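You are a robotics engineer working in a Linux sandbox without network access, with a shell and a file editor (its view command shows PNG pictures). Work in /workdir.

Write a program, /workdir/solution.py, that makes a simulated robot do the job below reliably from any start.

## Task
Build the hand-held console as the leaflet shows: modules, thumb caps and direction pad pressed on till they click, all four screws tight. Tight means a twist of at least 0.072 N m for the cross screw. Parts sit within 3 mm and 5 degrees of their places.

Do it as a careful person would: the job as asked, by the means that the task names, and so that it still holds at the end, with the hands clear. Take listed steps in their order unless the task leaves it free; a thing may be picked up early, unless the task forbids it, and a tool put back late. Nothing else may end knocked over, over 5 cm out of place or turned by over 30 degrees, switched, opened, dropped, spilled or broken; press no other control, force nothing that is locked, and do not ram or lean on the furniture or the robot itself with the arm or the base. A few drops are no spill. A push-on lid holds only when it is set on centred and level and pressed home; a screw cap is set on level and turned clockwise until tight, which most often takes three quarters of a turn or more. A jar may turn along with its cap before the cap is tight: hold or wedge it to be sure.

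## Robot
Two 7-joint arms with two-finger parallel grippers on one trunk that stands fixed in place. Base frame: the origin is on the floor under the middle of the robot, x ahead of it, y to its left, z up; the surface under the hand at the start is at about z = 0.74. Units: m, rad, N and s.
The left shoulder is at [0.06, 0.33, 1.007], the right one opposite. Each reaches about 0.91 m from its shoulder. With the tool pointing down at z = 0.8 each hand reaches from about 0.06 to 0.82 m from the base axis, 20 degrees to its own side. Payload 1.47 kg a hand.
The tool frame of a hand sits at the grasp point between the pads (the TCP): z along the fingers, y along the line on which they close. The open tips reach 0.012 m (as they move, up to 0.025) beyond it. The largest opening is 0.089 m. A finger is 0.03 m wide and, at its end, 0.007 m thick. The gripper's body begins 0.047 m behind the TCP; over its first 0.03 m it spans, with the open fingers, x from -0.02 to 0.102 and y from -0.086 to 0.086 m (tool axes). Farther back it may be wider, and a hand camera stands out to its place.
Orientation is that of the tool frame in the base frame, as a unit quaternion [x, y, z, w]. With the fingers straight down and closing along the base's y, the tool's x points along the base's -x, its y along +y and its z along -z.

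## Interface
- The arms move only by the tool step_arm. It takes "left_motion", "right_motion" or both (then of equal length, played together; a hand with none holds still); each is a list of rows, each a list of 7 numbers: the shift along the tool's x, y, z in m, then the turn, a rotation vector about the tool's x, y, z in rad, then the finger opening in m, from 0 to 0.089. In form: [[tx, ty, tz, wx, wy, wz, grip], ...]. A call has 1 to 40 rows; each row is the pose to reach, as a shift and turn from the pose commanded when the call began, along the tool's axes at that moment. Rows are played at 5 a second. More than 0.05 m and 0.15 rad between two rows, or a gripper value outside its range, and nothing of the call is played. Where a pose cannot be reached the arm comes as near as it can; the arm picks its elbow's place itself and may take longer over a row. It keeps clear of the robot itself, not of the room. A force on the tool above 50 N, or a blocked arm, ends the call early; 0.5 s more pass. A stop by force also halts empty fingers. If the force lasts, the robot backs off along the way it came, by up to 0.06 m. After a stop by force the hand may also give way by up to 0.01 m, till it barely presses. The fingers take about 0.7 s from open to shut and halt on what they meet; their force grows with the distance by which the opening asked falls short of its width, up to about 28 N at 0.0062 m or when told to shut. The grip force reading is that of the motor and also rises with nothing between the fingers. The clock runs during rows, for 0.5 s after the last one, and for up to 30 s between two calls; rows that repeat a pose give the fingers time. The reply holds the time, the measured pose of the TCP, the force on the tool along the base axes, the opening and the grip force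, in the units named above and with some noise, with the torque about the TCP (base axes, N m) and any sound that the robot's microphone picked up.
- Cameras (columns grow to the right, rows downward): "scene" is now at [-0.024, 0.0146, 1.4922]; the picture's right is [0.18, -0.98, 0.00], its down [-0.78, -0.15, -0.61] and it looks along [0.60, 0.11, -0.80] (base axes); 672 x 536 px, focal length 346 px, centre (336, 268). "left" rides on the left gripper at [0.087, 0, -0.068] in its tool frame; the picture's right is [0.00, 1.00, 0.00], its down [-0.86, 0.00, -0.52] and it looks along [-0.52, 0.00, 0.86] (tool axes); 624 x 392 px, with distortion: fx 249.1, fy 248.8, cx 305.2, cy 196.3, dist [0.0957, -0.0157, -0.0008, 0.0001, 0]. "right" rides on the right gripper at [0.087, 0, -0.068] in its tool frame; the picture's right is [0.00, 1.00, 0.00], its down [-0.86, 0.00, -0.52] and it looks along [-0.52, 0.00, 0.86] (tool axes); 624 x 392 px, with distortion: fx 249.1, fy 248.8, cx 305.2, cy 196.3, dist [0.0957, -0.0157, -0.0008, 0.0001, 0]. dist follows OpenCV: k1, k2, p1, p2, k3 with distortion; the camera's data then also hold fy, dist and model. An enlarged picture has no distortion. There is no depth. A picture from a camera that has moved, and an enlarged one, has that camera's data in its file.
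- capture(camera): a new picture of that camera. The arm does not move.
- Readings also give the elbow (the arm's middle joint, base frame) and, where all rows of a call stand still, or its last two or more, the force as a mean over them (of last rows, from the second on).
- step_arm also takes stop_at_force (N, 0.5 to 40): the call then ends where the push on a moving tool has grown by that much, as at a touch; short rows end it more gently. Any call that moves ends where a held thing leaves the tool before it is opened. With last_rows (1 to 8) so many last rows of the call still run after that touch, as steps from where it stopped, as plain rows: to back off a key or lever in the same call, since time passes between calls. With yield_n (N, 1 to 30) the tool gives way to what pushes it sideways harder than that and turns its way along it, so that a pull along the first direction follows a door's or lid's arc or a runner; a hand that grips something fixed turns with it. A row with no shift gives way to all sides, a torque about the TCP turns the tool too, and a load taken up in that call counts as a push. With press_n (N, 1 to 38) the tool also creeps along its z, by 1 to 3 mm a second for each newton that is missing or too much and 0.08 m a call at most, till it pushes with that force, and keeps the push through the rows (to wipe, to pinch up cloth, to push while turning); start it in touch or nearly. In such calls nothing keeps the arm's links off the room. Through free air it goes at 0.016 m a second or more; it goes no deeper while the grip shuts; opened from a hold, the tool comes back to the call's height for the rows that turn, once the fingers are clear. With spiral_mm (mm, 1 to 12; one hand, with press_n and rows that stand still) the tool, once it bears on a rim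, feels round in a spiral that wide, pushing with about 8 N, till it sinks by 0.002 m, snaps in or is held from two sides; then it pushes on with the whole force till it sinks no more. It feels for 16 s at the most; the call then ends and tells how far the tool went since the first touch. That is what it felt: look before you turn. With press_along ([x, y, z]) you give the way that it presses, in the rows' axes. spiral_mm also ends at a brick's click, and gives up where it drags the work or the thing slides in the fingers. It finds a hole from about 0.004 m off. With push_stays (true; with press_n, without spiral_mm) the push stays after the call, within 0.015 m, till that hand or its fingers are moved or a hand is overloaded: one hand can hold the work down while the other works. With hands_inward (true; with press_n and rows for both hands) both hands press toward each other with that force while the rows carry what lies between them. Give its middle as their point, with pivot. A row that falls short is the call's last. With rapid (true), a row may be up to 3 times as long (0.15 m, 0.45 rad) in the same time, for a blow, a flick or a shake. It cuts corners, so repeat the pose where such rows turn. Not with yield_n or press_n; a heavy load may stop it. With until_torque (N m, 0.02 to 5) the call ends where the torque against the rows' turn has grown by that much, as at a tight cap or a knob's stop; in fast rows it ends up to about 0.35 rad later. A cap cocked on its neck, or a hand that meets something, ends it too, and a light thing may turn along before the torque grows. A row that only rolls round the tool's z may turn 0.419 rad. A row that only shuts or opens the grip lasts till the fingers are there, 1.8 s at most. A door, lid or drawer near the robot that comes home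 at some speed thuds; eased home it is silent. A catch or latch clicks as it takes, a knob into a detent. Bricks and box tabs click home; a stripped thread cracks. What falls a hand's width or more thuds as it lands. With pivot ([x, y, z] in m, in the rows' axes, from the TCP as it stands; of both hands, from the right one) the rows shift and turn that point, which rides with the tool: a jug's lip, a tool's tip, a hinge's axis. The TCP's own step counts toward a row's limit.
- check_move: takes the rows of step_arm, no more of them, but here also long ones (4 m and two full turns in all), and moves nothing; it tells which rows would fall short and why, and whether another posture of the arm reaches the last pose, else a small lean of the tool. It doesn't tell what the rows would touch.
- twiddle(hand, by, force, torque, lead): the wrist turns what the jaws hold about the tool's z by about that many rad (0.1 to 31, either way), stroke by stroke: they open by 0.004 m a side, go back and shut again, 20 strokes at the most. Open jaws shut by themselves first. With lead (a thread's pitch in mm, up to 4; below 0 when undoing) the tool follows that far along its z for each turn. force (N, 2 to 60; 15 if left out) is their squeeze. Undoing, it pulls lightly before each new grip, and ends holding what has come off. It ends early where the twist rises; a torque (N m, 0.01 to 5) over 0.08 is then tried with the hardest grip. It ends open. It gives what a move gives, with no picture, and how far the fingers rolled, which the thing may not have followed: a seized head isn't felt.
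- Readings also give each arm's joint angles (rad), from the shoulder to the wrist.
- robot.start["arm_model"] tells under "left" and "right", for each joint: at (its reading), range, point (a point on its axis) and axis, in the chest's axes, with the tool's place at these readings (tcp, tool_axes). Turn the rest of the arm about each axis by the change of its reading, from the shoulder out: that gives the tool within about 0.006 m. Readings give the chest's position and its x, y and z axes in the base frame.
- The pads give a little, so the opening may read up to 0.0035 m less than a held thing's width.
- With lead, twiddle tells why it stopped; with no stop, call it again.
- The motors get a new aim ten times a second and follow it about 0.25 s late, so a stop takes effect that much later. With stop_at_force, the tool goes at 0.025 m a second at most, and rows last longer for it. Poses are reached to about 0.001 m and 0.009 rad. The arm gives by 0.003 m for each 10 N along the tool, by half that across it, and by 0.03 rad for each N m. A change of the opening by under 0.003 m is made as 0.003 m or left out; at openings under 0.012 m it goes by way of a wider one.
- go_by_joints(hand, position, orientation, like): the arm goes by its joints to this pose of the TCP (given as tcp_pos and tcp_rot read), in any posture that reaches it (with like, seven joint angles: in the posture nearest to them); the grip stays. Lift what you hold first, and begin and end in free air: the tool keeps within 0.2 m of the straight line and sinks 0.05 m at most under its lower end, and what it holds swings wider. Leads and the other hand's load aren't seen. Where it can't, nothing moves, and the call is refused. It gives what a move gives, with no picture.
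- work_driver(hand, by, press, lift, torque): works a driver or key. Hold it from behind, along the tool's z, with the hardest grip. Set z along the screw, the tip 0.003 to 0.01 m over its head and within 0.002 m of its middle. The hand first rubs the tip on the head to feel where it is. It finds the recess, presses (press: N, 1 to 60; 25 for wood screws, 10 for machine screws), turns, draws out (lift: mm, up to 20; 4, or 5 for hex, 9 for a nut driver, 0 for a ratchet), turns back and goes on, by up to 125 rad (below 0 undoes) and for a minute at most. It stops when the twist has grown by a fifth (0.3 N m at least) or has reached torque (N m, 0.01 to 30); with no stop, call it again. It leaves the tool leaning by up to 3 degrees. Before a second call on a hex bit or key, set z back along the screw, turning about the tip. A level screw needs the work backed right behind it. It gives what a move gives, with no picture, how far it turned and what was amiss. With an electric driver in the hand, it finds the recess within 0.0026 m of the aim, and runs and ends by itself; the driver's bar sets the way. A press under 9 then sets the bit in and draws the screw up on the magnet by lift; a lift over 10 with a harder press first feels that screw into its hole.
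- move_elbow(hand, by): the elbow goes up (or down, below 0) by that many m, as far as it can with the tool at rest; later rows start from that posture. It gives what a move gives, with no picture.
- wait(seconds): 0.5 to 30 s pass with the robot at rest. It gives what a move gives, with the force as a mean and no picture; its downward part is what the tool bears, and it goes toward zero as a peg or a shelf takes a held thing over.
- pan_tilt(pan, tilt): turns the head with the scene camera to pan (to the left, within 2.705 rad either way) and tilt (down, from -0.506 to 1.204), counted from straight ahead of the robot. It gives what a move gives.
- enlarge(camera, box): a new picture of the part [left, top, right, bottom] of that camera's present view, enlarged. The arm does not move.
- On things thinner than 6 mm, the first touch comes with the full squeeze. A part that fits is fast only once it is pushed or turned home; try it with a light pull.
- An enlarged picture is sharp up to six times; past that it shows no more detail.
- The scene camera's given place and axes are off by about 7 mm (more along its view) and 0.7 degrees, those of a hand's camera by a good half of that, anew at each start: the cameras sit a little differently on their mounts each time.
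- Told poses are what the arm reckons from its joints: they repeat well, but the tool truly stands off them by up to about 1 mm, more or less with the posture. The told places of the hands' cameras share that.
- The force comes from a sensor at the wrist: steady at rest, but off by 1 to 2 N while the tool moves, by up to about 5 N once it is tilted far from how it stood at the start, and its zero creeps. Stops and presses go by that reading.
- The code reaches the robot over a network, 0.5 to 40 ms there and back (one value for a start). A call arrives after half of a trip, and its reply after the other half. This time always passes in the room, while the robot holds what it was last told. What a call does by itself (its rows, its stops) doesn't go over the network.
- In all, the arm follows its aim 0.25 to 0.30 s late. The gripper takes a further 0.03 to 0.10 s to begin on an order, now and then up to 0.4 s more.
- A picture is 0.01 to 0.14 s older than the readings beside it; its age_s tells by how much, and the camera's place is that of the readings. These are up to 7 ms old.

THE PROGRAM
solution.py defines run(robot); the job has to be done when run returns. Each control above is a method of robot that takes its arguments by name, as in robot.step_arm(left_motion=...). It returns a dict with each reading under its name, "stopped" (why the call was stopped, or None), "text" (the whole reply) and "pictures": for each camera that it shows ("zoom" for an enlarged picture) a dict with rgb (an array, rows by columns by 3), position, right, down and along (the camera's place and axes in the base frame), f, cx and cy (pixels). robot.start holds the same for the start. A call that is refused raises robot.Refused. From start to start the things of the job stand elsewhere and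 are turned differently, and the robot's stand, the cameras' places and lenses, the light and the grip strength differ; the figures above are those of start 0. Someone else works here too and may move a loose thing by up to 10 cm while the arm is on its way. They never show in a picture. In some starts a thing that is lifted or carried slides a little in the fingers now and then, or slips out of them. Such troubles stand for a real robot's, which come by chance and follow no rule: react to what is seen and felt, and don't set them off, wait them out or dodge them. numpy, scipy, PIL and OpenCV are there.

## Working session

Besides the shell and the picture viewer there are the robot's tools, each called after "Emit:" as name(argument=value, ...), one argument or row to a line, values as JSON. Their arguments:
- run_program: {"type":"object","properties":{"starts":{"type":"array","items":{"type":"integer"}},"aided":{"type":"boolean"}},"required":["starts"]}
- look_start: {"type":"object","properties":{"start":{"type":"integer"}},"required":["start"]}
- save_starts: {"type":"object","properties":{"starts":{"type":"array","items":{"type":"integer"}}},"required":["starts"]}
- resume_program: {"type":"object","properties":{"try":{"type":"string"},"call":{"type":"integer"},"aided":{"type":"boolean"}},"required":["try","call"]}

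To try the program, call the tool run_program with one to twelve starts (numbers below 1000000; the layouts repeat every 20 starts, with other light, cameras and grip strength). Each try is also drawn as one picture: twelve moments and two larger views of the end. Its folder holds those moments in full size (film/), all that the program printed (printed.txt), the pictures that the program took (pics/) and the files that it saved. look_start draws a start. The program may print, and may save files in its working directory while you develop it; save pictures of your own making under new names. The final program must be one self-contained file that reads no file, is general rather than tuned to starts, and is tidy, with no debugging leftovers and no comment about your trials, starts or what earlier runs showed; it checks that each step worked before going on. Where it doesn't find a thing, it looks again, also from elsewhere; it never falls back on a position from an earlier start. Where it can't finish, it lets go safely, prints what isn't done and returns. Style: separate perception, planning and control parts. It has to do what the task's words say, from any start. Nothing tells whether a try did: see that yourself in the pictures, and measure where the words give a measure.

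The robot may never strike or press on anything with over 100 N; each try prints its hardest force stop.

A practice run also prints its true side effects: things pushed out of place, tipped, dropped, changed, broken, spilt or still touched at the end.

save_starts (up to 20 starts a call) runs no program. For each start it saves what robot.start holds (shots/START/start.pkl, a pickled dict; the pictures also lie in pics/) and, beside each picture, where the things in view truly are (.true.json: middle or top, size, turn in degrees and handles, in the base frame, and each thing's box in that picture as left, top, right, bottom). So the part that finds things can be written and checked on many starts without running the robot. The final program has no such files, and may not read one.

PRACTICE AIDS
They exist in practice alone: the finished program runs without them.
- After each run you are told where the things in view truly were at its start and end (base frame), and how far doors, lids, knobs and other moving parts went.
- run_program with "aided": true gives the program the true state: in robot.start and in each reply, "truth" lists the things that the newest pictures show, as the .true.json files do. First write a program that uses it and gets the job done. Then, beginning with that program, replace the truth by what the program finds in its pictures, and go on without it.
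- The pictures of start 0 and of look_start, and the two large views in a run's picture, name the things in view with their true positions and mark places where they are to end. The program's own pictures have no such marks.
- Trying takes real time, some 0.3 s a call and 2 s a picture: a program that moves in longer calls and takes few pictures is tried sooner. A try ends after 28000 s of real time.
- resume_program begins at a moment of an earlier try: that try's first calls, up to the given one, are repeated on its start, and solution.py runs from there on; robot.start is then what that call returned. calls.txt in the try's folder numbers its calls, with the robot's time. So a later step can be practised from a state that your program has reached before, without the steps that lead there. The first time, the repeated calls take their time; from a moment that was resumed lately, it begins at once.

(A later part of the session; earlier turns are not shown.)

Emit:
run_program(
  starts=[124,125,126,127,128,129,130,131,132,133,134,135],
)

```text
start 124: the program ran to its end; ended at 1788 s after 1299 calls; force stops 0; side effects: none; picture: runs/076_start124/film.png
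truly, at the start (base frame, m): beige back shell middle [0.39, 0.203, 0.76], turned -158.0 degrees; silver flat battery middle [0.362, -0.26, 0.745], turned 138.0 degrees; green main board middle [0.649, 0.249, 0.766], turned 180.0 degrees; black screen middle [0.707, 0.383, 0.757], turned -85.0 degrees; teal front shell middle [0.531, 0.496, 0.754], turned 130.0 degrees; round speaker middle [0.623, 0.123, 0.744], turned 41.0 degrees; round speaker middle [0.602, -0.337, 0.744], turned 87.0 degrees; blue processor module middle [0.533, -0.158, 0.747], turned -145.0 degrees; red amplifier module middle [0.611, -0.221, 0.747], turned 144.0 degrees; black thumb cap middle [0.575, -0.068, 0.748], turned -99.0 degrees; black thumb cap middle [0.504, 0.007, 0.748], turned 141.0 degrees; orange direction pad middle [0.324, -0.034, 0.747], turned -158.0 degrees; cross screw middle [0.431, -0.231, 0.744], turned 53.0 degrees; cross screw middle [0.427, 0.044, 0.744], turned -178.0 degrees; cross screw middle [0.62, 0.07, 0.744], turned 159.0 degrees; cross screw middle [0.548, 0.154, 0.744], turned -133.0 degrees
truly, at the end (base frame, m): beige back shell middle [0.388, -0.098, 0.76], turned -148.0 degrees; green main board middle [0.389, -0.101, 0.769], turned -148.0 degrees; black screen middle [0.39, -0.101, 0.774], turned 32.0 degrees; teal front shell middle [0.388, -0.097, 0.769], turned -148.0 degrees; round speaker middle [0.322, -0.102, 0.747], turned 13.0 degrees; round speaker middle [0.42, -0.041, 0.747], turned -152.0 degrees; blue processor module middle [0.41, -0.088, 0.763], turned -148.0 degrees; red amplifier module middle [0.362, -0.118, 0.763], turned -148.0 degrees; black thumb cap middle [0.473, -0.072, 0.785], turned -37.0 degrees; black thumb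 cap middle [0.326, -0.162, 0.785], turned 113.0 degrees; orange direction pad middle [0.454, -0.042, 0.782], turned 122.0 degrees; cross screw middle [0.27, -0.117, 0.781], turned -176.0 degrees; cross screw middle [0.458, 0.0, 0.781], turned 170.0 degrees; cross screw middle [0.318, -0.195, 0.781], turned 73.0 degrees; cross screw middle [0.506, -0.078, 0.781], turned 157.0 degrees; panel trestle middle [0.514, -0.737, 0.755], turned -90.0 degrees
setback: the battery does not sit in its place
DONE

start 125: the program ran to its end; ended at 1992 s after 1469 calls; force stops 0; side effects: none; picture: runs/076_start125/film.png
truly, at the start (base frame, m): beige back shell middle [0.629, -0.032, 0.76], turned -85.0 degrees; silver flat battery middle [0.606, -0.23, 0.745], turned 57.0 degrees; green main board middle [0.419, -0.088, 0.765], turned 94.0 degrees; black screen middle [0.751, 0.196, 0.757], turned -82.0 degrees; teal front shell middle [0.516, 0.317, 0.754], turned -94.0 degrees; round speaker middle [0.641, -0.318, 0.744], turned 170.0 degrees; round speaker middle [0.477, -0.231, 0.744], turned 91.0 degrees; blue processor module middle [0.445, -0.424, 0.747], turned -34.0 degrees; red amplifier module middle [0.45, -0.058, 0.747], turned 138.0 degrees; black thumb cap middle [0.47, -0.351, 0.748], turned -136.0 degrees; black thumb cap middle [0.531, -0.223, 0.748], turned -131.0 degrees; orange direction pad middle [0.53, -0.287, 0.747], turned 39.0 degrees; cross screw middle [0.751, -0.172, 0.744], turned -15.0 degrees; cross screw middle [0.807, -0.102, 0.744], turned 65.0 degrees; cross screw middle [0.394, -0.247, 0.744], turned -55.0 degrees; cross screw middle [0.526, -0.373, 0.744], turned 96.0 degrees
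truly, at the end (base frame, m): beige back shell middle [0.43, 0.119, 0.76], turned -35.0 degrees; silver flat battery middle [0.435, 0.126, 0.748], turned -36.0 degrees; green main board middle [0.432, 0.122, 0.769], turned -35.0 degrees; black screen middle [0.432, 0.122, 0.774], turned -35.0 degrees; teal front shell middle [0.43, 0.119, 0.769], turned -35.0 degrees; round speaker middle [0.365, 0.127, 0.747], turned -135.0 degrees; round speaker middle [0.46, 0.06, 0.747], turned 145.0 degrees; blue processor module middle [0.413, 0.136, 0.763], turned -35.0 degrees; red amplifier module middle [0.459, 0.103, 0.763], turned -36.0 degrees; black thumb cap middle [0.513, 0.088, 0.785], turned -96.0 degrees; black thumb cap middle [0.373, 0.188, 0.785], turned -15.0 degrees; orange direction pad middle [0.353, 0.159, 0.782], turned 55.0 degrees; cross screw middle [0.547, 0.093, 0.781], turned 60.0 degrees; cross screw middle [0.366, 0.22, 0.781], turned -14.0 degrees
setback: the thumb cap does not go into its place
DONE

start 126: the program ran to its end; ended at 1927 s after 1359 calls; force stops 0; side effects: none; picture: runs/076_start126/film.png
truly, at the start (base frame, m): beige back shell middle [0.566, 0.094, 0.76], turned -95.0 degrees; silver flat battery middle [0.733, -0.061, 0.745], turned -13.0 degrees; green main board middle [0.682, 0.063, 0.77], turned -91.0 degrees; black screen middle [0.734, 0.286, 0.757], turned -83.0 degrees; teal front shell middle [0.534, 0.415, 0.754], turned -140.0 degrees; round speaker middle [0.32, -0.306, 0.744], turned -60.0 degrees; round speaker middle [0.653, -0.247, 0.744], turned -90.0 degrees; blue processor module middle [0.56, -0.155, 0.747], turned -28.0 degrees; red amplifier module middle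 [0.569, -0.297, 0.747], turned 144.0 degrees; black thumb cap middle [0.559, -0.219, 0.748], turned 67.0 degrees; black thumb cap middle [0.449, -0.185, 0.748], turned -7.0 degrees; orange direction pad middle [0.481, -0.391, 0.747], turned -5.0 degrees; cross screw middle [0.742, 0.075, 0.744], turned -19.0 degrees; cross screw middle [0.483, -0.184, 0.744], turned 74.0 degrees; cross screw middle [0.373, -0.106, 0.744], turned 165.0 degrees; cross screw middle [0.465, -0.151, 0.744], turned -107.0 degrees
truly, at the end (base frame, m): beige back shell middle [0.374, 0.056, 0.76], turned -97.0 degrees; green main board middle [0.377, 0.055, 0.769], turned -97.0 degrees; black screen middle [0.377, 0.055, 0.774], turned 83.0 degrees; teal front shell middle [0.374, 0.056, 0.769], turned -97.0 degrees; round speaker middle [0.35, 0.117, 0.747], turned -97.0 degrees; blue processor module middle [0.381, 0.079, 0.763], turned -97.0 degrees; red amplifier module middle [0.373, 0.022, 0.763], turned -98.0 degrees; black thumb cap middle [0.386, -0.033, 0.785], turned 105.0 degrees; black thumb cap middle [0.407, 0.138, 0.785], turned -14.0 degrees; orange direction pad middle [0.372, 0.142, 0.782], turned 82.0 degrees; cross screw middle [0.342, 0.171, 0.781], turned 149.0 degrees; cross screw middle [0.432, 0.16, 0.781], turned 75.0 degrees; cross screw middle [0.405, -0.06, 0.781], turned 148.0 degrees; cross screw middle [0.315, -0.048, 0.781], turned 87.0 degrees; processor chip middle [0.524, 0.665, 0.749], turned -90.0 degrees; black memory chip middle [0.524, 0.58, 0.745], turned 0.0 degrees
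setback: the processor module is no longer where it was
setback: the fingers met something beside the screw
DONE

start 127: the program ran to its end; ended at 2051 s after 1460 calls; force stops 0; side effects: none; picture: runs/076_start127/film.png
truly, at the start (base frame, m): beige back shell middle [0.611, 0.173, 0.76], turned -85.0 degrees; silver flat battery middle [0.572, -0.184, 0.745], turned -147.0 degrees; green main board middle [0.761, 0.142, 0.768], turned 79.0 degrees; black screen middle [0.773, 0.403, 0.757], turned -93.0 degrees; teal front shell middle [0.53, 0.492, 0.754], turned 100.0 degrees; round speaker middle [0.709, -0.164, 0.744], turned -51.0 degrees; round speaker middle [0.51, 0.046, 0.744], turned -64.0 degrees; blue processor module middle [0.497, 0.219, 0.747], turned -44.0 degrees; red amplifier module middle [0.381, -0.145, 0.747], turned -100.0 degrees; black thumb cap middle [0.539, -0.122, 0.748], turned 55.0 degrees; black thumb cap middle [0.587, -0.043, 0.748], turned 79.0 degrees; orange direction pad middle [0.64, -0.212, 0.747], turned 91.0 degrees; cross screw middle [0.357, -0.036, 0.744], turned 155.0 degrees; cross screw middle [0.408, 0.117, 0.744], turned 131.0 degrees; cross screw middle [0.51, 0.12, 0.744], turned -72.0 degrees; cross screw middle [0.529, -0.318, 0.744], turned -135.0 degrees
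truly, at the end (base frame, m): beige back shell middle [0.603, 0.173, 0.76], turned -84.0 degrees; silver flat battery middle [0.611, 0.174, 0.748], turned -84.0 degrees; green main board middle [0.606, 0.174, 0.769], turned -84.0 degrees; black screen middle [0.606, 0.174, 0.774], turned 96.0 degrees; teal front shell middle [0.602, 0.173, 0.769], turned -84.0 degrees; round speaker middle [0.566, 0.228, 0.747], turned 16.0 degrees; round speaker middle [0.578, 0.113, 0.747], turned -28.0 degrees; blue processor module middle [0.604, 0.198, 0.763], turned -84.0 degrees; red amplifier module middle [0.609, 0.141, 0.763], turned -84.0 degrees; black thumb cap middle [0.617, 0.261, 0.785], turned 75.0 degrees; black thumb cap middle [0.634, 0.09, 0.785], turned 84.0 degrees; orange direction pad middle [0.582, 0.258, 0.782], turned -175.0 degrees; cross screw middle [0.546, 0.279, 0.781], turned -158.0 degrees; cross screw middle [0.568, 0.059, 0.781], turned 23.0 degrees; cross screw middle [0.659, 0.068, 0.781], turned 34.0 degrees; panel trestle middle [0.564, -0.737, 0.755], turned -90.0 degrees
setback: the fingers met something beside the amplifier module
setback: the screw is not driven home
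DONE

start 128: the program ran to its end; ended at 1953 s after 1428 calls; force stops 0; side effects: none; picture: runs/076_start128/film.png
truly, at the start (base frame, m): beige back shell middle [0.566, 0.117, 0.76], turned 97.0 degrees; silver flat battery middle [0.388, -0.272, 0.745], turned 86.0 degrees; green main board middle [0.699, 0.09, 0.77], turned -100.0 degrees; black screen middle [0.697, 0.279, 0.757], turned -69.0 degrees; teal front shell middle [0.538, 0.416, 0.754], turned 68.0 degrees; round speaker middle [0.4, 0.16, 0.744], turned 9.0 degrees; round speaker middle [0.523, -0.262, 0.744], turned 115.0 degrees; blue processor module middle [0.599, -0.247, 0.747], turned -32.0 degrees; red amplifier module middle [0.434, -0.05, 0.747], turned 50.0 degrees; black thumb cap middle [0.516, -0.081, 0.748], turned -112.0 degrees; black thumb cap middle [0.582, -0.374, 0.748], turned 127.0 degrees; orange direction pad middle [0.517, -0.133, 0.747], turned 131.0 degrees; cross screw middle [0.707, -0.33, 0.744], turned 129.0 degrees; cross screw middle [0.423, -0.174, 0.744], turned -19.0 degrees; cross screw middle [0.607, -0.106, 0.744], turned 37.0 degrees; cross screw middle [0.499, -0.035, 0.744], turned -74.0 degrees
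truly, at the end (base frame, m): beige back shell middle [0.319, -0.008, 0.76], turned 90.0 degrees; green main board middle [0.315, -0.009, 0.769], turned 89.0 degrees; black screen middle [0.315, -0.009, 0.774], turned -91.0 degrees; teal front shell middle [0.319, -0.008, 0.769], turned 90.0 degrees; round speaker middle [0.35, -0.067, 0.747], turned 37.0 degrees; round speaker middle [0.351, 0.05, 0.747], turned 114.0 degrees; blue processor module middle [0.314, -0.032, 0.763], turned 89.0 degrees; red amplifier module middle [0.315, 0.024, 0.763], turned 89.0 degrees; black thumb cap middle [0.295, -0.094, 0.785], turned -113.0 degrees; black thumb cap middle [0.297, 0.078, 0.785], turned -174.0 degrees; orange direction pad middle [0.33, -0.095, 0.782], turned 89.0 degrees; cross screw middle [0.365, 0.102, 0.781], turned 110.0 degrees; cross screw middle [0.272, -0.119, 0.781], turned 76.0 degrees; cross screw middle [0.274, 0.103, 0.781], turned 140.0 degrees; cross screw middle [0.364, -0.119, 0.781], turned 152.0 degrees; processor chip middle [0.524, 0.665, 0.749], turned -90.0 degrees
setback: the screw is not driven home
setback: the screw is not driven home
setback: the console is no longer where it was
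setback: the console is no longer where it was
setback: the console is no longer where it was
setback: the screw is not driven home
DONE

start 129: the program ran to its end; ended at 1931 s after 1370 calls; force stops 0; side effects: none; picture: runs/076_start129/film.png
truly, at the start (base frame, m): beige back shell middle [0.451, 0.111, 0.76], turned -23.0 degrees; silver flat battery middle [0.651, -0.087, 0.745], turned 92.0 degrees; green main board middle [0.735, 0.077, 0.77], turned -71.0 degrees; black screen middle [0.728, 0.27, 0.757], turned -94.0 degrees; teal front shell middle [0.492, 0.353, 0.754], turned 180.0 degrees; round speaker middle [0.426, -0.328, 0.744], turned -137.0 degrees; round speaker middle [0.5, -0.131, 0.744], turned 86.0 degrees; blue processor module middle [0.463, -0.07, 0.747], turned 173.0 degrees; red amplifier module middle [0.728, -0.403, 0.747], turned -92.0 degrees; black thumb cap middle [0.589, -0.208, 0.748], turned 178.0 degrees; black thumb cap middle [0.646, -0.181, 0.748], turned 65.0 degrees; orange direction pad middle [0.604, -0.279, 0.747], turned -61.0 degrees; cross screw middle [0.819, -0.349, 0.744], turned 17.0 degrees; cross screw middle [0.529, -0.044, 0.744], turned 71.0 degrees; cross screw middle [0.585, -0.353, 0.744], turned -91.0 degrees; cross screw middle [0.388, -0.134, 0.744], turned -83.0 degrees
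truly, at the end (base frame, m): beige back shell middle [0.448, 0.11, 0.76], turned -23.0 degrees; silver flat battery middle [0.452, 0.117, 0.748], turned -23.0 degrees; green main board middle [0.45, 0.113, 0.769], turned -23.0 degrees; black screen middle [0.449, 0.113, 0.774], turned -23.0 degrees; teal front shell middle [0.448, 0.109, 0.769], turned -23.0 degrees; round speaker middle [0.383, 0.104, 0.747], turned -73.0 degrees; round speaker middle [0.49, 0.058, 0.747], turned 115.0 degrees; blue processor module middle [0.428, 0.122, 0.763], turned -23.0 degrees; red amplifier module middle [0.48, 0.1, 0.763], turned -23.0 degrees; black thumb cap middle [0.378, 0.164, 0.785], turned -130.0 degrees; black thumb cap middle [0.536, 0.097, 0.785], turned 101.0 degrees; orange direction pad middle [0.364, 0.132, 0.782], turned -23.0 degrees; cross screw middle [0.568, 0.108, 0.781], turned 164.0 degrees; cross screw middle [0.532, 0.024, 0.781], turned -14.0 degrees; cross screw middle [0.365, 0.195, 0.781], turned -35.0 degrees; cross screw middle [0.329, 0.111, 0.781], turned 83.0 degrees
setback: the speaker is no longer where it was
DONE

start 130: the program ran to its end; ended at 1790 s after 1310 calls; force stops 0; side effects: none; picture: runs/076_start130/film.png
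truly, at the start (base frame, m): beige back shell middle [0.564, 0.065, 0.76], turned -90.0 degrees; silver flat battery middle [0.431, -0.026, 0.745], turned 174.0 degrees; green main board middle [0.416, 0.12, 0.756], turned -76.0 degrees; black screen middle [0.685, 0.266, 0.757], turned -67.0 degrees; teal front shell middle [0.696, 0.426, 0.754], turned 13.0 degrees; round speaker middle [0.445, -0.104, 0.744], turned 93.0 degrees; round speaker middle [0.377, -0.228, 0.744], turned -121.0 degrees; blue processor module middle [0.535, -0.247, 0.747], turned 151.0 degrees; red amplifier module middle [0.527, -0.407, 0.747], turned -136.0 degrees; black thumb cap middle [0.401, -0.333, 0.748], turned -8.0 degrees; black thumb cap middle [0.444, -0.368, 0.748], turned -108.0 degrees; orange direction pad middle [0.515, -0.128, 0.747], turned -39.0 degrees; cross screw middle [0.651, 0.007, 0.744], turned -11.0 degrees; cross screw middle [0.353, -0.126, 0.744], turned -72.0 degrees; cross screw middle [0.635, -0.22, 0.744], turned -107.0 degrees; cross screw middle [0.591, -0.112, 0.744], turned -23.0 degrees
truly, at the end (base frame, m): beige back shell middle [0.3, 0.02, 0.76], turned -92.0 degrees; silver flat battery middle [0.307, 0.019, 0.748], turned -92.0 degrees; green main board middle [0.303, 0.019, 0.769], turned -92.0 degrees; black screen middle [0.303, 0.019, 0.774], turned -92.0 degrees; teal front shell middle [0.299, 0.02, 0.769], turned -92.0 degrees; round speaker middle [0.266, -0.037, 0.747], turned 57.0 degrees; blue processor module middle [0.304, 0.043, 0.763], turned -92.0 degrees; black thumb cap middle [0.325, 0.104, 0.785], turned 20.0 degrees; black thumb cap middle [0.32, -0.067, 0.785], turned -65.0 degrees; orange direction pad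 middle [0.29, 0.106, 0.782], turned -1.0 degrees; cross screw middle [0.342, -0.092, 0.781], turned 109.0 degrees; cross screw middle [0.251, -0.09, 0.781], turned 91.0 degrees; cross screw middle [0.349, 0.129, 0.781], turned 103.0 degrees; cross screw middle [0.257, 0.132, 0.781], turned 126.0 degrees; processor chip middle [0.524, 0.665, 0.749], turned -90.0 degrees; black memory chip middle [0.524, 0.58, 0.745], turned 0.0 degrees
setback: the console is no longer where it was
DONE

start 131: the program ran to its end; ended at 1876 s after 1318 calls; force stops 0; side effects: none; picture: runs/076_start131/film.png
truly, at the start (base frame, m): beige back shell middle [0.581, 0.092, 0.76], turned -87.0 degrees; silver flat battery middle [0.44, -0.088, 0.745], turned -115.0 degrees; green main board middle [0.699, 0.065, 0.77], turned -90.0 degrees; black screen middle [0.716, 0.298, 0.757], turned -100.0 degrees; teal front shell middle [0.539, 0.328, 0.754], turned -174.0 degrees; round speaker middle [0.417, 0.104, 0.744], turned 39.0 degrees; round speaker middle [0.379, -0.318, 0.744], turned -157.0 degrees; blue processor module middle [0.584, -0.125, 0.747], turned -87.0 degrees; red amplifier module middle [0.651, -0.255, 0.747], turned 57.0 degrees; black thumb cap middle [0.47, -0.256, 0.748], turned -45.0 degrees; black thumb cap middle [0.527, -0.184, 0.748], turned 108.0 degrees; orange direction pad middle [0.516, -0.124, 0.747], turned -44.0 degrees; cross screw middle [0.575, -0.241, 0.744], turned -78.0 degrees; cross screw middle [0.739, -0.059, 0.744], turned 111.0 degrees; cross screw middle [0.543, -0.059, 0.744], turned -167.0 degrees; cross screw middle [0.425, -0.251, 0.744], turned 127.0 degrees
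truly, at the end (base frame, m): beige back shell middle [0.295, -0.024, 0.76], turned -87.0 degrees; silver flat battery middle [0.303, -0.023, 0.748], turned -86.0 degrees; green main board middle [0.298, -0.024, 0.769], turned -86.0 degrees; black screen middle [0.298, -0.024, 0.774], turned 94.0 degrees; teal front shell middle [0.295, -0.024, 0.769], turned -86.0 degrees; round speaker middle [0.26, 0.032, 0.747], turned 74.0 degrees; round speaker middle [0.267, -0.084, 0.747], turned -154.0 degrees; blue processor module middle [0.297, 0.0, 0.763], turned -86.0 degrees; red amplifier module middle [0.3, -0.057, 0.763], turned -86.0 degrees; black thumb cap middle [0.323, -0.109, 0.785], turned -11.0 degrees; black thumb cap middle [0.312, 0.063, 0.785], turned 112.0 degrees; orange direction pad middle [0.277, 0.061, 0.782], turned 4.0 degrees; cross screw middle [0.347, -0.132, 0.781], turned 87.0 degrees; cross screw middle [0.242, 0.084, 0.781], turned 142.0 degrees; cross screw middle [0.256, -0.137, 0.781], turned 115.0 degrees; processor chip middle [0.524, 0.665, 0.749], turned -90.0 degrees
setback: the fingers did not close on the screw
setback: the fingers did not close on the screw
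DONE

start 132: the program ran to its end; ended at 2115 s after 1407 calls; force stops 0; side effects: none; picture: runs/076_start132/film.png
truly, at the start (base frame, m): beige back shell middle [0.571, 0.073, 0.76], turned -82.0 degrees; silver flat battery middle [0.514, -0.232, 0.745], turned 73.0 degrees; green main board middle [0.714, 0.068, 0.77], turned 91.0 degrees; black screen middle [0.69, 0.293, 0.757], turned -59.0 degrees; teal front shell middle [0.541, 0.357, 0.754], turned -81.0 degrees; round speaker middle [0.35, -0.155, 0.744], turned -148.0 degrees; round speaker middle [0.784, -0.256, 0.744], turned -60.0 degrees; blue processor module middle [0.361, 0.006, 0.747], turned -95.0 degrees; red amplifier module middle [0.616, -0.264, 0.747], turned -103.0 degrees; black thumb cap middle [0.465, 0.166, 0.748], turned -72.0 degrees; black thumb cap middle [0.603, -0.129, 0.748], turned -71.0 degrees; orange direction pad middle [0.381, -0.245, 0.747], turned 142.0 degrees; cross screw middle [0.439, -0.368, 0.744], turned -100.0 degrees; cross screw middle [0.551, -0.117, 0.744], turned -85.0 degrees; cross screw middle [0.473, -0.04, 0.744], turned -140.0 degrees; cross screw middle [0.432, -0.037, 0.744], turned 152.0 degrees
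truly, at the end (base frame, m): beige back shell middle [0.357, 0.194, 0.76], turned -113.0 degrees; silver flat battery middle [0.365, 0.191, 0.748], turned -113.0 degrees; green main board middle [0.361, 0.192, 0.769], turned -113.0 degrees; black screen middle [0.361, 0.192, 0.774], turned 67.0 degrees; teal front shell middle [0.357, 0.194, 0.769], turned -113.0 degrees; round speaker middle [0.306, 0.153, 0.747], turned 158.0 degrees; round speaker middle [0.352, 0.26, 0.747], turned 36.0 degrees; blue processor module middle [0.37, 0.214, 0.763], turned -114.0 degrees; red amplifier module middle [0.347, 0.162, 0.763], turned -113.0 degrees; black thumb cap middle [0.412, 0.263, 0.785], turned -51.0 degrees; black thumb cap middle [0.344, 0.106, 0.785], turned -49.0 degrees; orange direction pad middle [0.38, 0.277, 0.782], turned 157.0 degrees; cross screw middle [0.355, 0.074, 0.781], turned 84.0 degrees; cross screw middle [0.272, 0.111, 0.781], turned 86.0 degrees; cross screw middle [0.36, 0.314, 0.781], turned 175.0 degrees; cross screw middle [0.443, 0.277, 0.781], turned 66.0 degrees
setback: the screw is not driven home
setback: the screw is not driven home
DONE

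start 133: the program ran to its end; ended at 1096 s after 903 calls; force stops 0; side effects: none; picture: runs/076_start133/film.png
truly, at the start (base frame, m): beige back shell middle [0.614, 0.165, 0.76], turned -90.0 degrees; silver flat battery middle [0.536, -0.179, 0.745], turned -34.0 degrees; green main board middle [0.75, 0.169, 0.77], turned 79.0 degrees; black screen middle [0.707, 0.435, 0.757], turned -91.0 degrees; teal front shell middle [0.5, 0.457, 0.754], turned -108.0 degrees; round speaker middle [0.484, 0.128, 0.744], turned -74.0 degrees; round speaker middle [0.48, 0.075, 0.744], turned -75.0 degrees; blue processor module middle [0.535, -0.038, 0.747], turned 59.0 degrees; red amplifier module middle [0.449, -0.102, 0.747], turned 110.0 degrees; black thumb cap middle [0.644, -0.022, 0.748], turned 33.0 degrees; black thumb cap middle [0.601, -0.117, 0.748], turned 19.0 degrees; orange direction pad middle [0.441, -0.218, 0.747], turned -169.0 degrees; cross screw middle [0.424, 0.106, 0.744], turned 108.0 degrees; cross screw middle [0.71, -0.194, 0.744], turned -3.0 degrees; cross screw middle [0.594, -0.242, 0.744], turned 24.0 degrees; cross screw middle [0.554, -0.104, 0.744], turned -143.0 degrees
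truly, at the end (base frame, m): beige back shell middle [0.336, -0.061, 0.76], turned -90.0 degrees; silver flat battery middle [0.344, -0.061, 0.748], turned -89.0 degrees; green main board middle [0.502, 0.054, 0.756], turned -148.0 degrees; black screen middle [0.707, 0.435, 0.757], turned -91.0 degrees; teal front shell middle [0.5, 0.457, 0.754], turned -108.0 degrees; round speaker middle [0.305, -0.004, 0.747], turned -75.0 degrees; round speaker middle [0.306, -0.12, 0.747], turned -45.0 degrees; blue processor module middle [0.535, -0.038, 0.747], turned 59.0 degrees; red amplifier module middle [0.423, 0.179, 0.747], turned -121.0 degrees; black thumb cap middle [0.644, -0.022, 0.748], turned 33.0 degrees; black thumb cap middle [0.601, -0.117, 0.748], turned 19.0 degrees; orange direction pad middle [0.441, -0.218, 0.747], turned -169.0 degrees; cross screw middle [0.423, 0.106, 0.744], turned 143.0 degrees; cross screw middle [0.71, -0.194, 0.744], turned -3.0 degrees; cross screw middle [0.594, -0.242, 0.744], turned 24.0 degrees; cross screw middle [0.554, -0.104, 0.744], turned -143.0 degrees
setback: the console is no longer where it was
setback: the console is no longer where it was
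setback: the console is no longer where it was
setback: the console is no longer where it was
setback: the console is no longer where it was
setback: the fingers met something beside the amplifier module
setback: the fingers met something beside the amplifier module
setback: the console is no longer where it was
setback: the console is no longer where it was
FAILED fit the amplifier module

start 134: the program ran to its end; ended at 1956 s after 1357 calls; force stops 0; side effects: none; picture: runs/076_start134/film.png
truly, at the start (base frame, m): beige back shell middle [0.564, 0.065, 0.76], turned -90.0 degrees; silver flat battery middle [0.33, -0.285, 0.745], turned 75.0 degrees; green main board middle [0.703, 0.05, 0.77], turned -84.0 degrees; black screen middle [0.725, 0.267, 0.757], turned -91.0 degrees; teal front shell middle [0.402, 0.365, 0.754], turned 15.0 degrees; round speaker middle [0.454, -0.007, 0.744], turned 115.0 degrees; round speaker middle [0.552, -0.1, 0.744], turned 144.0 degrees; blue processor module middle [0.529, -0.168, 0.747], turned 7.0 degrees; red amplifier module middle [0.523, -0.295, 0.747], turned 67.0 degrees; black thumb cap middle [0.343, -0.135, 0.748], turned -112.0 degrees; black thumb cap middle [0.645, -0.362, 0.748], turned -81.0 degrees; orange direction pad middle [0.564, -0.225, 0.747], turned 166.0 degrees; cross screw middle [0.477, -0.301, 0.744], turned -145.0 degrees; cross screw middle [0.671, 0.206, 0.744], turned 73.0 degrees; cross screw middle [0.65, -0.291, 0.744], turned 177.0 degrees; cross screw middle [0.634, -0.218, 0.744], turned 127.0 degrees
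truly, at the end (base frame, m): beige back shell middle [0.334, 0.04, 0.76], turned -102.0 degrees; green main board middle [0.338, 0.04, 0.769], turned -102.0 degrees; black screen middle [0.338, 0.04, 0.774], turned -102.0 degrees; teal front shell middle [0.335, 0.04, 0.769], turned -102.0 degrees; round speaker middle [0.316, 0.103, 0.747], turned 74.0 degrees; round speaker middle [0.293, -0.01, 0.747], turned 102.0 degrees; blue processor module middle [0.343, 0.063, 0.763], turned -102.0 degrees; red amplifier module middle [0.331, 0.008, 0.764], turned -102.0 degrees; black thumb cap middle [0.374, 0.12, 0.785], turned -79.0 degrees; black thumb cap middle [0.339, -0.048, 0.785], turned -77.0 degrees; orange direction pad middle [0.34, 0.127, 0.782], turned -102.0 degrees; cross screw middle [0.357, -0.077, 0.781], turned 145.0 degrees; cross screw middle [0.401, 0.139, 0.781], turned 100.0 degrees; cross screw middle [0.267, -0.059, 0.781], turned 91.0 degrees; processor chip middle [0.524, 0.665, 0.749], turned -90.0 degrees; black memory chip middle [0.524, 0.58, 0.745], turned 0.0 degrees
setback: the front shell is no longer where it was
setback: the console is no longer where it was
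DONE

start 135: the program ran to its end; ended at 1746 s after 1308 calls; force stops 0; side effects: none; picture: runs/076_start135/film.png
truly, at the start (base frame, m): beige back shell middle [0.475, 0.231, 0.76], turned 178.0 degrees; silver flat battery middle [0.371, 0.11, 0.745], turned 81.0 degrees; green main board middle [0.699, 0.104, 0.768], turned -105.0 degrees; black screen middle [0.713, 0.302, 0.757], turned -98.0 degrees; teal front shell middle [0.423, 0.401, 0.754], turned -174.0 degrees; round speaker middle [0.533, -0.19, 0.744], turned -77.0 degrees; round speaker middle [0.555, -0.299, 0.744], turned -127.0 degrees; blue processor module middle [0.483, 0.042, 0.747], turned -164.0 degrees; red amplifier module middle [0.591, -0.135, 0.747], turned -66.0 degrees; black thumb cap middle [0.531, -0.028, 0.748], turned -175.0 degrees; black thumb cap middle [0.476, -0.245, 0.748], turned 46.0 degrees; orange direction pad middle [0.644, -0.231, 0.747], turned -19.0 degrees; cross screw middle [0.523, -0.088, 0.744], turned -89.0 degrees; cross screw middle [0.561, 0.032, 0.744], turned 47.0 degrees; cross screw middle [0.386, -0.306, 0.744], turned -83.0 degrees; cross screw middle [0.348, -0.27, 0.744], turned -88.0 degrees
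truly, at the end (base frame, m): beige back shell middle [0.369, -0.104, 0.76], turned 127.0 degrees; silver flat battery middle [0.363, -0.109, 0.748], turned 127.0 degrees; green main board middle [0.365, -0.106, 0.769], turned 127.0 degrees; black screen middle [0.365, -0.106, 0.774], turned 127.0 degrees; teal front shell middle [0.369, -0.104, 0.769], turned 127.0 degrees; round speaker middle [0.358, -0.039, 0.747], turned -70.0 degrees; round speaker middle [0.429, -0.131, 0.747], turned -90.0 degrees; blue processor module middle [0.38, -0.126, 0.763], turned 127.0 degrees; red amplifier module middle [0.345, -0.08, 0.763], turned 128.0 degrees; black thumb cap middle [0.298, -0.05, 0.785], turned -152.0 degrees; black thumb cap middle [0.402, -0.186, 0.785], turned 68.0 degrees; orange direction pad middle [0.43, -0.165, 0.782], turned 38.0 degrees; cross screw middle [0.338, 0.012, 0.781], turned 85.0 degrees; cross screw middle [0.265, -0.044, 0.781], turned 179.0 degrees; cross screw middle [0.4, -0.22, 0.781], turned 37.0 degrees; cross screw middle [0.472, -0.164, 0.781], turned 59.0 degrees
setback: the screwdriver is not where the other hand holds it out
DONE
```

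```bash
cd /workdir; n=$(grep -n "TASK 4" runs/076_start133/log.txt | head -1 | cut -d: -f1); m=$(grep -n "setback" runs/076_start133/log.txt | head -1 | cut -d: -f1); ./ln 076_start133 $((n+20)) $m 160 | grep -vE "go_b|^> (note|inspect|cand|open|find)" | cut -c1-165
```

```text
 #279 t330 step l 2x[0 89.] p [201.2 679.3 1000.3] F [0.1 -0.5 0.2] M [50. 20. 10.] w88.9 g0 
> glance [366s]
 #280 t331 pan_ r [-1.2 -0.33 0.01 2.28 0.01 1.2 0.] {'pan': 0.1, 'tilt': 0.88} p [200.4 -681.2 1001.] F [-0.2 -0.7 -0.6] M [100. -40. -10.] w88.9 g0 
 head [-4.51 -0.3 2.58 1.67 -8.13 6.08] 5
> to_relay way 1.99 left w29 gcost 0.60 to (400.0 196.0 740.0 yaw 30.0)
> relay main board way 1.99 left w29 gcost 0.60 to (400.0 196.0 740.0 yaw 30.0) [379s]
> pick main board way 1.99 left w29 gcost 0.60 to (400.0 196.0 740.0 yaw 30.0) [379s]
 #292 t341 step l 2x[0 40.6] p [725.8 261.8 828.7] F [-0.4 -0.2 0.5] M [30. -30. 30.] w40.5 g0 
 track main board [293, 294] (749.4 170.0 753.9 yaw 79.3 tilt 0.2) q0.88 s519 moved [0.35 0.03 0.05 -0.62 3.46 0.72]
 #295 t343 step l 2x[52.25 -0.05 12.57 -2.1 -0.89 -0.9 40.6] p [778.7 251.3 832.1] F [-0.1 -0.2 0.5] M [30. -10. 10.] w40.5 g0 
 #296 t344 step l 1x[-2.44 -0.3 7.74 -0.87 1.08 -0.25 40.6] sf5 p [778.6 251.5 823.8] F [0.1 -0.1 0.5] M [10. 30. 0.] w40.5 g0 
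 settle_fit main board [293, 294, 297, 298] (749.4 170.1 753.9 yaw 79.3 tilt 0.2) q0.88 s965 moved [0.09 -0.01 0. -0.72 -0.59 0.02]
 settle_fit main board [297, 298] (749.4 170.2 753.9 yaw 79.3 tilt 0.2) q0.88 s452 moved [0.07 -0.01 0. -0.11 0.07 0.24]
 #299 t345 step l 2x[-8.32 0.19 -2.76 0.24 1.36 0.29 40.6] sf6 p [770.2 253.1 824.8] F [0.1 -0.4 0.3] M [40. 20. 30.] w40.5 g0 
 #300 t349 step l 20x[-0.06 -0.05 29.63 -0.11 -0.02 -0.06 40.6] sf3.5 p [778.7 251.5 796.] F [-0.2 -0.1 0.5] M [10. -10. 20.] w40.5 g0 
 #301 t352 step l 5x[0 20.6] p [778.9 251.5 796.2] F [-0.3 -0.3 0.5] M [40. -20. 20.] w28.8 g26 
 #302 t353 step l 3x[1.78 0.02 -5.73 0. 0. 0. 20.6] sf8 p [778.5 251.6 801.9] F [-0.4 -0.3 -0.4] M [90. -60. 30.] w28.8 g26 
 #303 t354 step l 4x[13.78 0.13 -44.4 0. 0. 0. 20.6] p [778.8 251.5 848.7] F [-0.1 -0.6 -0.6] M [130. -30. 30.] w28.8 g25 
> put_down left (400.0 196.0 740.0 yaw 30.0) [391s]
 #305 t357 step l 2x[0 20.6] p [481.6 227.1 848.9] F [0. -0.5 -0.3] M [90. -30. 10.] w28.8 g26 
 held_fit main board [306, 307] (399.9 195.9 806.5 yaw 29.9) q0.85 s383 moved [0.36 0.04 -0.19 1.74 -0.51 3.03]
 #308 t361 step l 1x[-0.38 0.02 0.33 -0.21 0.43 -1.72 20.6] p [481.7 227.1 848.9] F [0.2 -0.4 -0.3] M [80. 0. 10.] w28.8 g25 
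 #309 t364 step l 5x[-13.76 -0.22 44.06 0.24 0.29 -0.66 20.6] sf5 p [481.2 228. 802.1] F [-0.1 -0.4 -0.5] M [60. -50. 20.] w28.8 g25 
 #310 t369 step l 29x[-8.29 -0.11 26.74 0. 0. 0. 20.6] sf3.0 p [482.1 228.3 782.1] F [-0.2 -0.2 0.3] M [10. -60. 10.] w28.8 g26 STOP24
 #311 t370 step l 2x[0 40.6] p [482.1 228.3 782.1] F [-0.3 -0.3 0.3] M [40. -40. 20.] w40.7 g0 
 #312 t372 step l 5x[0. 0. -12. 0. 0. 0. 40.6] p [480.2 230.5 793.6] F [-0.3 -0.4 0.2] M [50. -40. 20.] w40.7 g0 
 #313 t373 step l 3x[11.61 0.17 -37.55 0. 0. 0. 40.6] p [479.5 230.8 832.8] F [-0.1 -0.1 0.5] M [30. -10. 10.] w40.7 g0 
 #316 t380 step l 2x[0 89.] p [377.3 145.3 905.8] F [0. -0.2 -0.1] M [30. 10. 20.] w88.9 g0 
 recognise main board [317, 318] (400.2 196.1 739.3 yaw 30.1 tilt 0.2) q0.73 s656 rating 0.73 moved 
 best_turn main board [319, 320] (400.1 196.3 739.6 yaw 30.0 tilt 0.2) q0.92 s459 rating 0.92 moved [-0.02 0.23 0.33 0.18 0.93 -2.27]
> to_seat way 0.29 left w29 gcost 0.00 to (342.9 -55.9 752.1 yaw -89.9 tilt 0.2)
> pick main board way 0.29 left w29 gcost 0.00 to (342.9 -55.9 752.1 yaw -89.9 tilt 0.2) [417s]
 #322 t388 step l 2x[0 40.6] p [458.3 268.3 827.8] F [-0.2 -0.4 0.2] M [50. -20. 0.] w40.5 g0 
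 track main board [323, 324] (400.2 196.5 740.0 yaw 30.0 tilt 0.1) q0.89 s495 moved [0.23 0.17 0.38 -1.26 1.28 0.77]
 #325 t389 step l 2x[50.45 -0.34 -2.23 0.68 -1.38 0.1 40.6] p [484.4 225.3 830.1] F [-0.3 -0.1 0.5] M [20. -30. 10.] w40.5 g0 
 #326 t391 step l 3x[0. 0.12 22.03 0.42 0.05 0.31 40.6] sf5 p [483.9 225. 807.9] F [-0.4 0. 0.4] M [-10. -50. 10.] w40.5 g0 
 settle_fit main board [323, 324, 327, 328] (400.2 196.5 740.2 yaw 29.9 tilt 0.1) q0.85 s863 moved [-0. -0.05 0.22 -0.96 -1.2 -0.8]
 settle_fit main board [327, 328] (399.9 196.6 740.0 yaw 30.0 tilt 0.2) q0.85 s392 moved [-0.2 0.29 -0.21 -0.07 1.89 0.64]
 #329 t395 step l 19x[0.06 0.08 28. 0.89 -0.49 0.68 40.6] sf3.5 p [484. 224.8 780.1] F [0.2 -0.1 0.4] M [10. 40. 10.] w40.5 g0 
 #330 t397 step l 5x[0 20.6] p [483.9 224.8 780.1] F [0.2 -0.5 0.5] M [70. -80. 20.] w28.8 g26 
 #331 t398 step l 3x[0.02 0. -6. 0. 0. 0. 20.6] sf8 p [483.2 224.7 785.9] F [0.1 -0.5 -0.6] M [70. -20. 0.] w28.8 g26 
 #332 t400 step l 4x[0.18 0.02 -59.98 0. 0. 0. 20.6] p [484. 225.2 846.3] F [0.1 -0.5 -0.4] M [60. -30. 10.] w28.8 g26 
> offer left main board (0.0 4.0 13.0 yaw -0.0) [427s]
 #334 t403 step l 2x[0 20.6] p [388.4 -142.9 845.9] F [0.1 -0.3 -0.4] M [-10. 40. 10.] w28.8 g25 
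 held_fit main board [335, 336] (403.6 -56.5 805.2 yaw -89.7 tilt 0.5) q0.80 s344 moved [-0.34 -0.01 0.23 0.06 2.38 0.77]
 track back shell [337, 338] (337.7 -56.7 739.6 yaw -89.8 tilt 0.1) q0.87 s338 moved [0.72 -1.2 0.52 -0.5 -1.29 2.29]
 #339 t408 step l 3x[62.23 0.09 0.01 -1.92 -5.19 -0.46 20.6] p [326.5 -142.5 846.4] F [0.5 -0.5 -0.8] M [10. 70. 20.] w28.8 g26 
 #340 t410 step l 5x[0.17 -0.33 41.56 1.39 0.81 -0.25 20.6] sf5 p [326.4 -142.4 804.7] F [0.1 -0.5 -0.2] M [20. 40. 10.] w28.8 g26 
 held_fit main board [341, 342] (342.1 -55.6 764.8 yaw -89.8 tilt 0.1) q0.79 s339 moved [-0.03 0.01 0.04 -0.04 0.79 0.01]
 settle_fit back shell [337, 338, 343, 344] (337.7 -56.7 739.7 yaw -89.8 tilt 0.2) q0.71 s440 moved [-0.03 -0. 0.09 -3.32 -0.47 0.01]
> lower left main board (325.9 -142.7 793.0 yaw -179.6 tilt 179.8) [453s]
 #345 t415 step l 2x[0 20.6] p [326.4 -142.5 804.8] F [0. -0.6 -0.3] M [30. 20. 10.] w28.8 g26 
 #346 t416 step l 2x[-0.13 -0.4 2.55 1.77 2.39 -1.81 20.6] sf6 p [326.5 -143.6 802.8] F [0. -0.4 0.] M [0. 30. 10.] w28.8 g25 
 #347 t420 step l 20x[-0.02 0. 11.54 0. 0. 0. 20.6] sf3.0 p [326.4 -143.2 793.4] F [-0.2 -0.3 0.5] M [-20. 0. 10.] w28.8 g25 STOP19
 #348 t421 step l 2x[0 20.6] p [326.4 -143.1 793.4] F [-0.2 -0.2 0.6] M [-50. -20. 10.] w28.8 g25 
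short by 0.64
 #349 t423 step l 2x[0 35.1] p [326.4 -143.2 793.4] F [-0.1 -0.1 0.4] M [0. -10. 0.] w34.8 g0 
 #350 t424 step l 5x[-0. 0. -12. 0. 0. 0. 35.1] p [326.4 -143.2 805.] F [0. -0.4 0.2] M [50. 0. 10.] w34.8 g0 
 #351 t425 step l 2x[-0.04 0.06 -24.98 0. 0. 0. 35.1] p [326.3 -143.3 830.3] F [0. -0.4 0.1] M [50. 10. 10.] w34.8 g0 
 #352 t426 step l 1x[0.03 0.01 -15.08 -0. -0. 0. 89.] p [326.3 -142.5 845.] F [0. -0.1 0.4] M [-20. 10. 0.] w88.9 g0 
 #355 t428 step l 3x[-69.92 0.1 -0.47 -1.16 -0.2 0.8 89.] p [396. -142.8 845.1] F [-0.5 -0.5 -0.1] M [60. -50. 10.] w88.9 g0 
 track back shell [353, 354, 356, 357] (337.9 -56.6 739.6 yaw -89.7 tilt 0.2) q0.82 s373 moved [-0.11 0.17 -0.12 2.99 -1.33 0.84]
 seated_fit main board [353, 354, 356, 357] (342.2 -56.7 752.1 yaw -89.6 tilt 0.2) q0.72 s961 moved [0.15 0.35 -0.49 -0.91 4.06 2.14]
seated main board [0.15 0.35 -0.49 -0.91 4.06 2.14] 0.72
CHECKPOINT 4 call 357
TASK 5 fit the amplifier module
> install amplifier module [463s]
> bring amplifier module [463s]
> fetch amplifier module [463s]
 #362 t438 step l 2x[0 89.] p [199.8 678.5 1000.2] F [-0.2 -0.1 0.1] M [10. -20. 10.] w88.9 g0 
 #366 t444 step r 2x[0 89.] p [392.9 -93.6 835.9] F [0.3 -1.2 -0.4] M [160. 20. 60.] w88.9 g0 
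 recognise amplifier module [367, 368] (450.1 -101.6 739.0 yaw 110.2 tilt 0.3) q1.00 s183 rating 1.00 moved 
 best_turn amplifier module [369] (450.1 -101.7 739.0 yaw 110.2 tilt 0.4) q1.00 s108 rating 1.00 moved [-0.07 0.04 0.02 -0.75 1.26 -0.18]
> to_seat way 1.23 right w7 gcost 0.00 to (342.0 -89.7 755.4 yaw -89.7 tilt 0.2)
> pick amplifier module way 1.23 right w7 gcost 0.00 to (342.0 -89.7 755.4 yaw -89.7 tilt 0.2) [472s]
 #371 t448 step r 2x[0 18.9] p [429.2 -56.8 819.] F [-0.3 -0.8 -0.4] M [120. -50. 0.] w18.5 g0 
 track amplifier module [372] (450.0 -101.6 739.1 yaw 110.3 tilt 0.1) q0.98 s106 moved [0.13 0.09 0.08 0.97 -0.78 1.77]
 #373 t449 step r 1x[0.06 -0.06 -13.19 0. 0. 0. 18.9] p [429.4 -57.1 832.3] F [-0.4 -0.9 -0.4] M [130. -60. -10.] w18.5 g0 
 #374 t450 step r 2x[50.67 -0.53 0.37 -5.5 -5.2 -3.93 18.9] p [447.1 -104. 832.3] F [-0.6 -0.6 -0.2] M [80. -80. -10.] w18.5 g0 
 #375 t452 step r 5x[0.1 -0.05 40.35 0.33 -0.53 0.33 18.9] sf5 p [447.3 -104.6 792.1] F [-0.2 -0.7 -0.3] M [110. -40. 0.] w18.5 g0 
 settle_fit amplifier module [372, 376] (450.0 -101.5 738.9 yaw 110.1 tilt 0.2) q0.93 s164 moved [0.05 -0.01 -0.19 -4.4 -1.92 -3.44]
 settle_fit amplifier module [376] (449.8 -101.7 738.9 yaw 109.9 tilt 0.2) q0.93 s63 moved [-0.08 0.23 0.07 0.19 1.62 -2.76]
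 #377 t455 step r 12x[-0.03 0.16 17.55 3.7 -1.83 3.58 18.9] sf3.5 p [447.7 -104.5 774.1] F [-0.1 -0.6 -0.5] M [100. -10. 0.] w18.5 g0 
 #378 t456 step r 9x[0.01 0.01 3.5 0. 0. 0. 18.9] sf1.5 p [448. -104.4 774.] F [-0.5 -0.7 0.] M [90. -50. 0.] w18.5 g0 STOP3
 #379 t457 step r 2x[0 18.9] p [448. -104.4 774.] F [-0.4 -0.7 0.] M [100. -40. 0.] w18.5 g0 
 #380 t459 step r 4x[0 0.] p [447.9 -104.4 774.] F [-0.3 -0.9 -0.5] M [140. -40. 0.] w6.8 g26 
 #381 t460 step r 4x[-0.04 -0.01 -6. 0. 0. 0. 0.] sf8 p [447.8 -104.3 780.] F [-0.4 -0.5 -0.5] M [70. -60. 0.] w6.8 g26 
 #382 t462 step r 5x[-0.37 -0.1 -60.04 0. 0. 0. 0.] p [446.9 -104.9 840.6] F [-0.1 -0.9 -0.7] M [140. -10. 0.] w6.8 g26 
> offer right amplifier module (33.1 4.0 15.8 yaw -0.0) [481s]
 #384 t467 step r 2x[0 0.] p [344.7 -149.4 840.] F [0.1 -0.8 -0.4] M [130. 30. 0.] w6.8 g25 
 held_fit amplifier module [385] (342.8 -148.2 806.0 yaw -89.5 tilt 1.1) q0.79 s46 moved [2.25 -0.13 0.28 -15.48 -5.61 -3.11]
 track main board [386, 387] (343.1 -56.4 751.8 yaw -89.9) q0.94 s226 moved [-0.08 1.32 -0.74 -0.57 -0.25 -3.07]
 #388 t468 step r 2x[58.44 1.47 -0.1 18.71 4.29 7.18 0.] p [345.3 -90.7 839.4] F [-0.4 -0.7 -0.5] M [110. -50. 0.] w6.8 g25 
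 #389 t470 step r 5x[-0.21 0.73 40.14 -0.53 -0.93 -1.08 0.] sf5 p [345.8 -91.4 800.] F [-0.2 -0.6 -0.5] M [90. -20. 0.] w6.8 g26 
 held_fit amplifier module [390] (343.3 -90.0 765.7 yaw -89.4 tilt 0.5) q0.84 s49 moved [-0.24 -0.13 0.31 -1.96 8.37 -12.05]
 settle_fit main board [386, 387, 391, 392] (343.2 -56.4 752.1 yaw -89.9 tilt 0.1) q0.91 s355 moved [-0.01 0.04 0.21 0.4 1.88 -0.75]
> lower right amplifier module (346.4 -90.6 788.1 yaw 89.3 tilt 179.1) [493s]
 #393 t472 step r 2x[0 0.] p [346. -91.3 800.3] F [-0.3 -0.7 -0.5] M [110. -40. 0.] w6.8 g26 
 #394 t472 step r 2x[0.33 -0.01 2.09 1.17 -6.39 11.96 0.] sf6 p [346.3 -90.8 798.] F [-0.3 -0.7 -0.3] M [100. -40. 0.] w6.8 g26 
 #395 t474 step r 18x[0.05 0.16 10.37 0. 0. 0. 0.] sf3.0 p [346.1 -91.1 797.2] F [-0.4 -0.7 0.] M [100. -70. 0.] w6.8 g26 STOP3
 #396 t476 step r 7x[0 0.] {pn18, 'yield_n': 1} p [346.9 -87.7 794.3] F [-0.3 0. 16.4] M [-40. 0. -20.] w6.8 g26 
 #397 t477 step r 5x[0 0.] {pn15, 'yield_n': 1} p [346.8 -87.7 794.3] F [-0.3 -0.2 16.7] M [-70. 0. 0.] w6.8 g26 
 #398 t479 step r 5x[0 0.] {pn8, 'yield_n': 1} p [346.2 -88.7 794.1] F [-0.9 -0.5 9.7] M [20. -90. 0.] w6.8 g25 
 #399 t480 step r 5x[0 0.] {pn3, 'yield_n': 1} p [345.8 -89. 794.2] F [1.1 -0.4 3.3] M [80. -110. 20.] w6.8 g26 
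 #400 t482 step r 5x[0 0.] {pn1, 'yield_n': 1} p [344.4 -89.8 794.3] F [0.4 -1.5 0.5] M [80. -80. -10.] w6.8 g26 
 #401 t483 step r 2x[0 0.] p [344.4 -89.5 794.3] F [-0.1 -1. -0.3] M [120. -60. 0.] w6.8 g26 
short by 5.17
 #402 t500 step r 7x[0 0.] {pn14, 'spiral_mm': 2.5} p [346.6 -89.6 794.1] F [0.4 1.4 4.4] M [170. -90. -50.] w6.8 g25 the right tool went since the first touch:
 #403 t501 step r 2x[0 0.] p [346.6 -89.6 794.1] F [0.4 1.3 4.4] M [140. -90. -30.] w6.8 g26 
short by 4.97
 #404 t503 step r 7x[0 0.] {pn18, 'yield_n': 1} p [346.7 -89. 793.6] F [-1.9 -1.2 19.1] M [-100. -70. 0.] w6.8 g26 
 #405 t505 step r 7x[0 0.] {pn26, 'yield_n': 1} p [346.6 -88.6 793.4] F [0. 0.2 25.8] M [-200. -100. 40.] w6.8 g26 
 #406 t507 step r 7x[0 0.] {pn34, 'yield_n': 1} p [346.3 -88.2 793.1] F [0.2 1.5 32.6] M [-270. -100. -20.] w6.8 g26 
 #407 t508 step r 5x[0 0.] {pn25, 'yield_n': 1} p [346.2 -88.4 793.2] F [1.7 1.7 24.5] M [-110. -120. -10.] w6.8 g26 
 #408 t510 step r 5x[0 0.] {pn15, 'yield_n': 1} p [345.9 -88.7 793.3] F [0.7 -0.9 16.1] M [-100. -210. 40.] w6.8 g26 
 #409 t512 step r 5x[0 0.] {pn8, 'yield_n': 1} p [345.4 -89.4 793.6] F [0. -0.6 9.1] M [0. -190. 20.] w6.8 g26 
 #410 t513 step r 5x[0 0.] {pn3, 'yield_n': 1} p [344.8 -90.1 793.8] F [-0.7 0.3 3.3] M [110. -120. 10.] w6.8 g26 
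 #411 t515 step r 5x[0 0.] {pn1, 'yield_n': 1} p [344.1 -90.6 793.5] F [-0.3 -0.7 -0.1] M [140. -90. -10.] w6.8 g26 
> offer right amplifier module (33.1 4.0 15.8 yaw -0.0) [539s]
 #412 t516 step r 4x[-1.27 -0.62 -47.11 0. 0. 0. 0.] p [344. -90.4 841.5] F [-0.4 -0.9 -1.1] M [130. -70. 0.] w6.8 g26 
 #413 t517 step r 3x[-60.22 1.68 2.23 1.17 20.79 0.83 0.] p [344.9 -150.7 839.8] F [-0.5 -1.1 -1.4] M [150. -70. -10.] w6.8 g26 
 held_fit amplifier module [414] (341.9 -153.7 805.0 yaw -91.2 tilt 10.9) q0.89 s48 moved [2.27 -0.16 0.92 -0.99 -187.42 18.74]
 track main board [415, 416] (349.0 -62.2 752.1 yaw -86.7 tilt 0.2) q0.23 s53 moved [5.81 5.79 0.09 3.41 0.07 56.22]
setback: the console is no longer where it was
```

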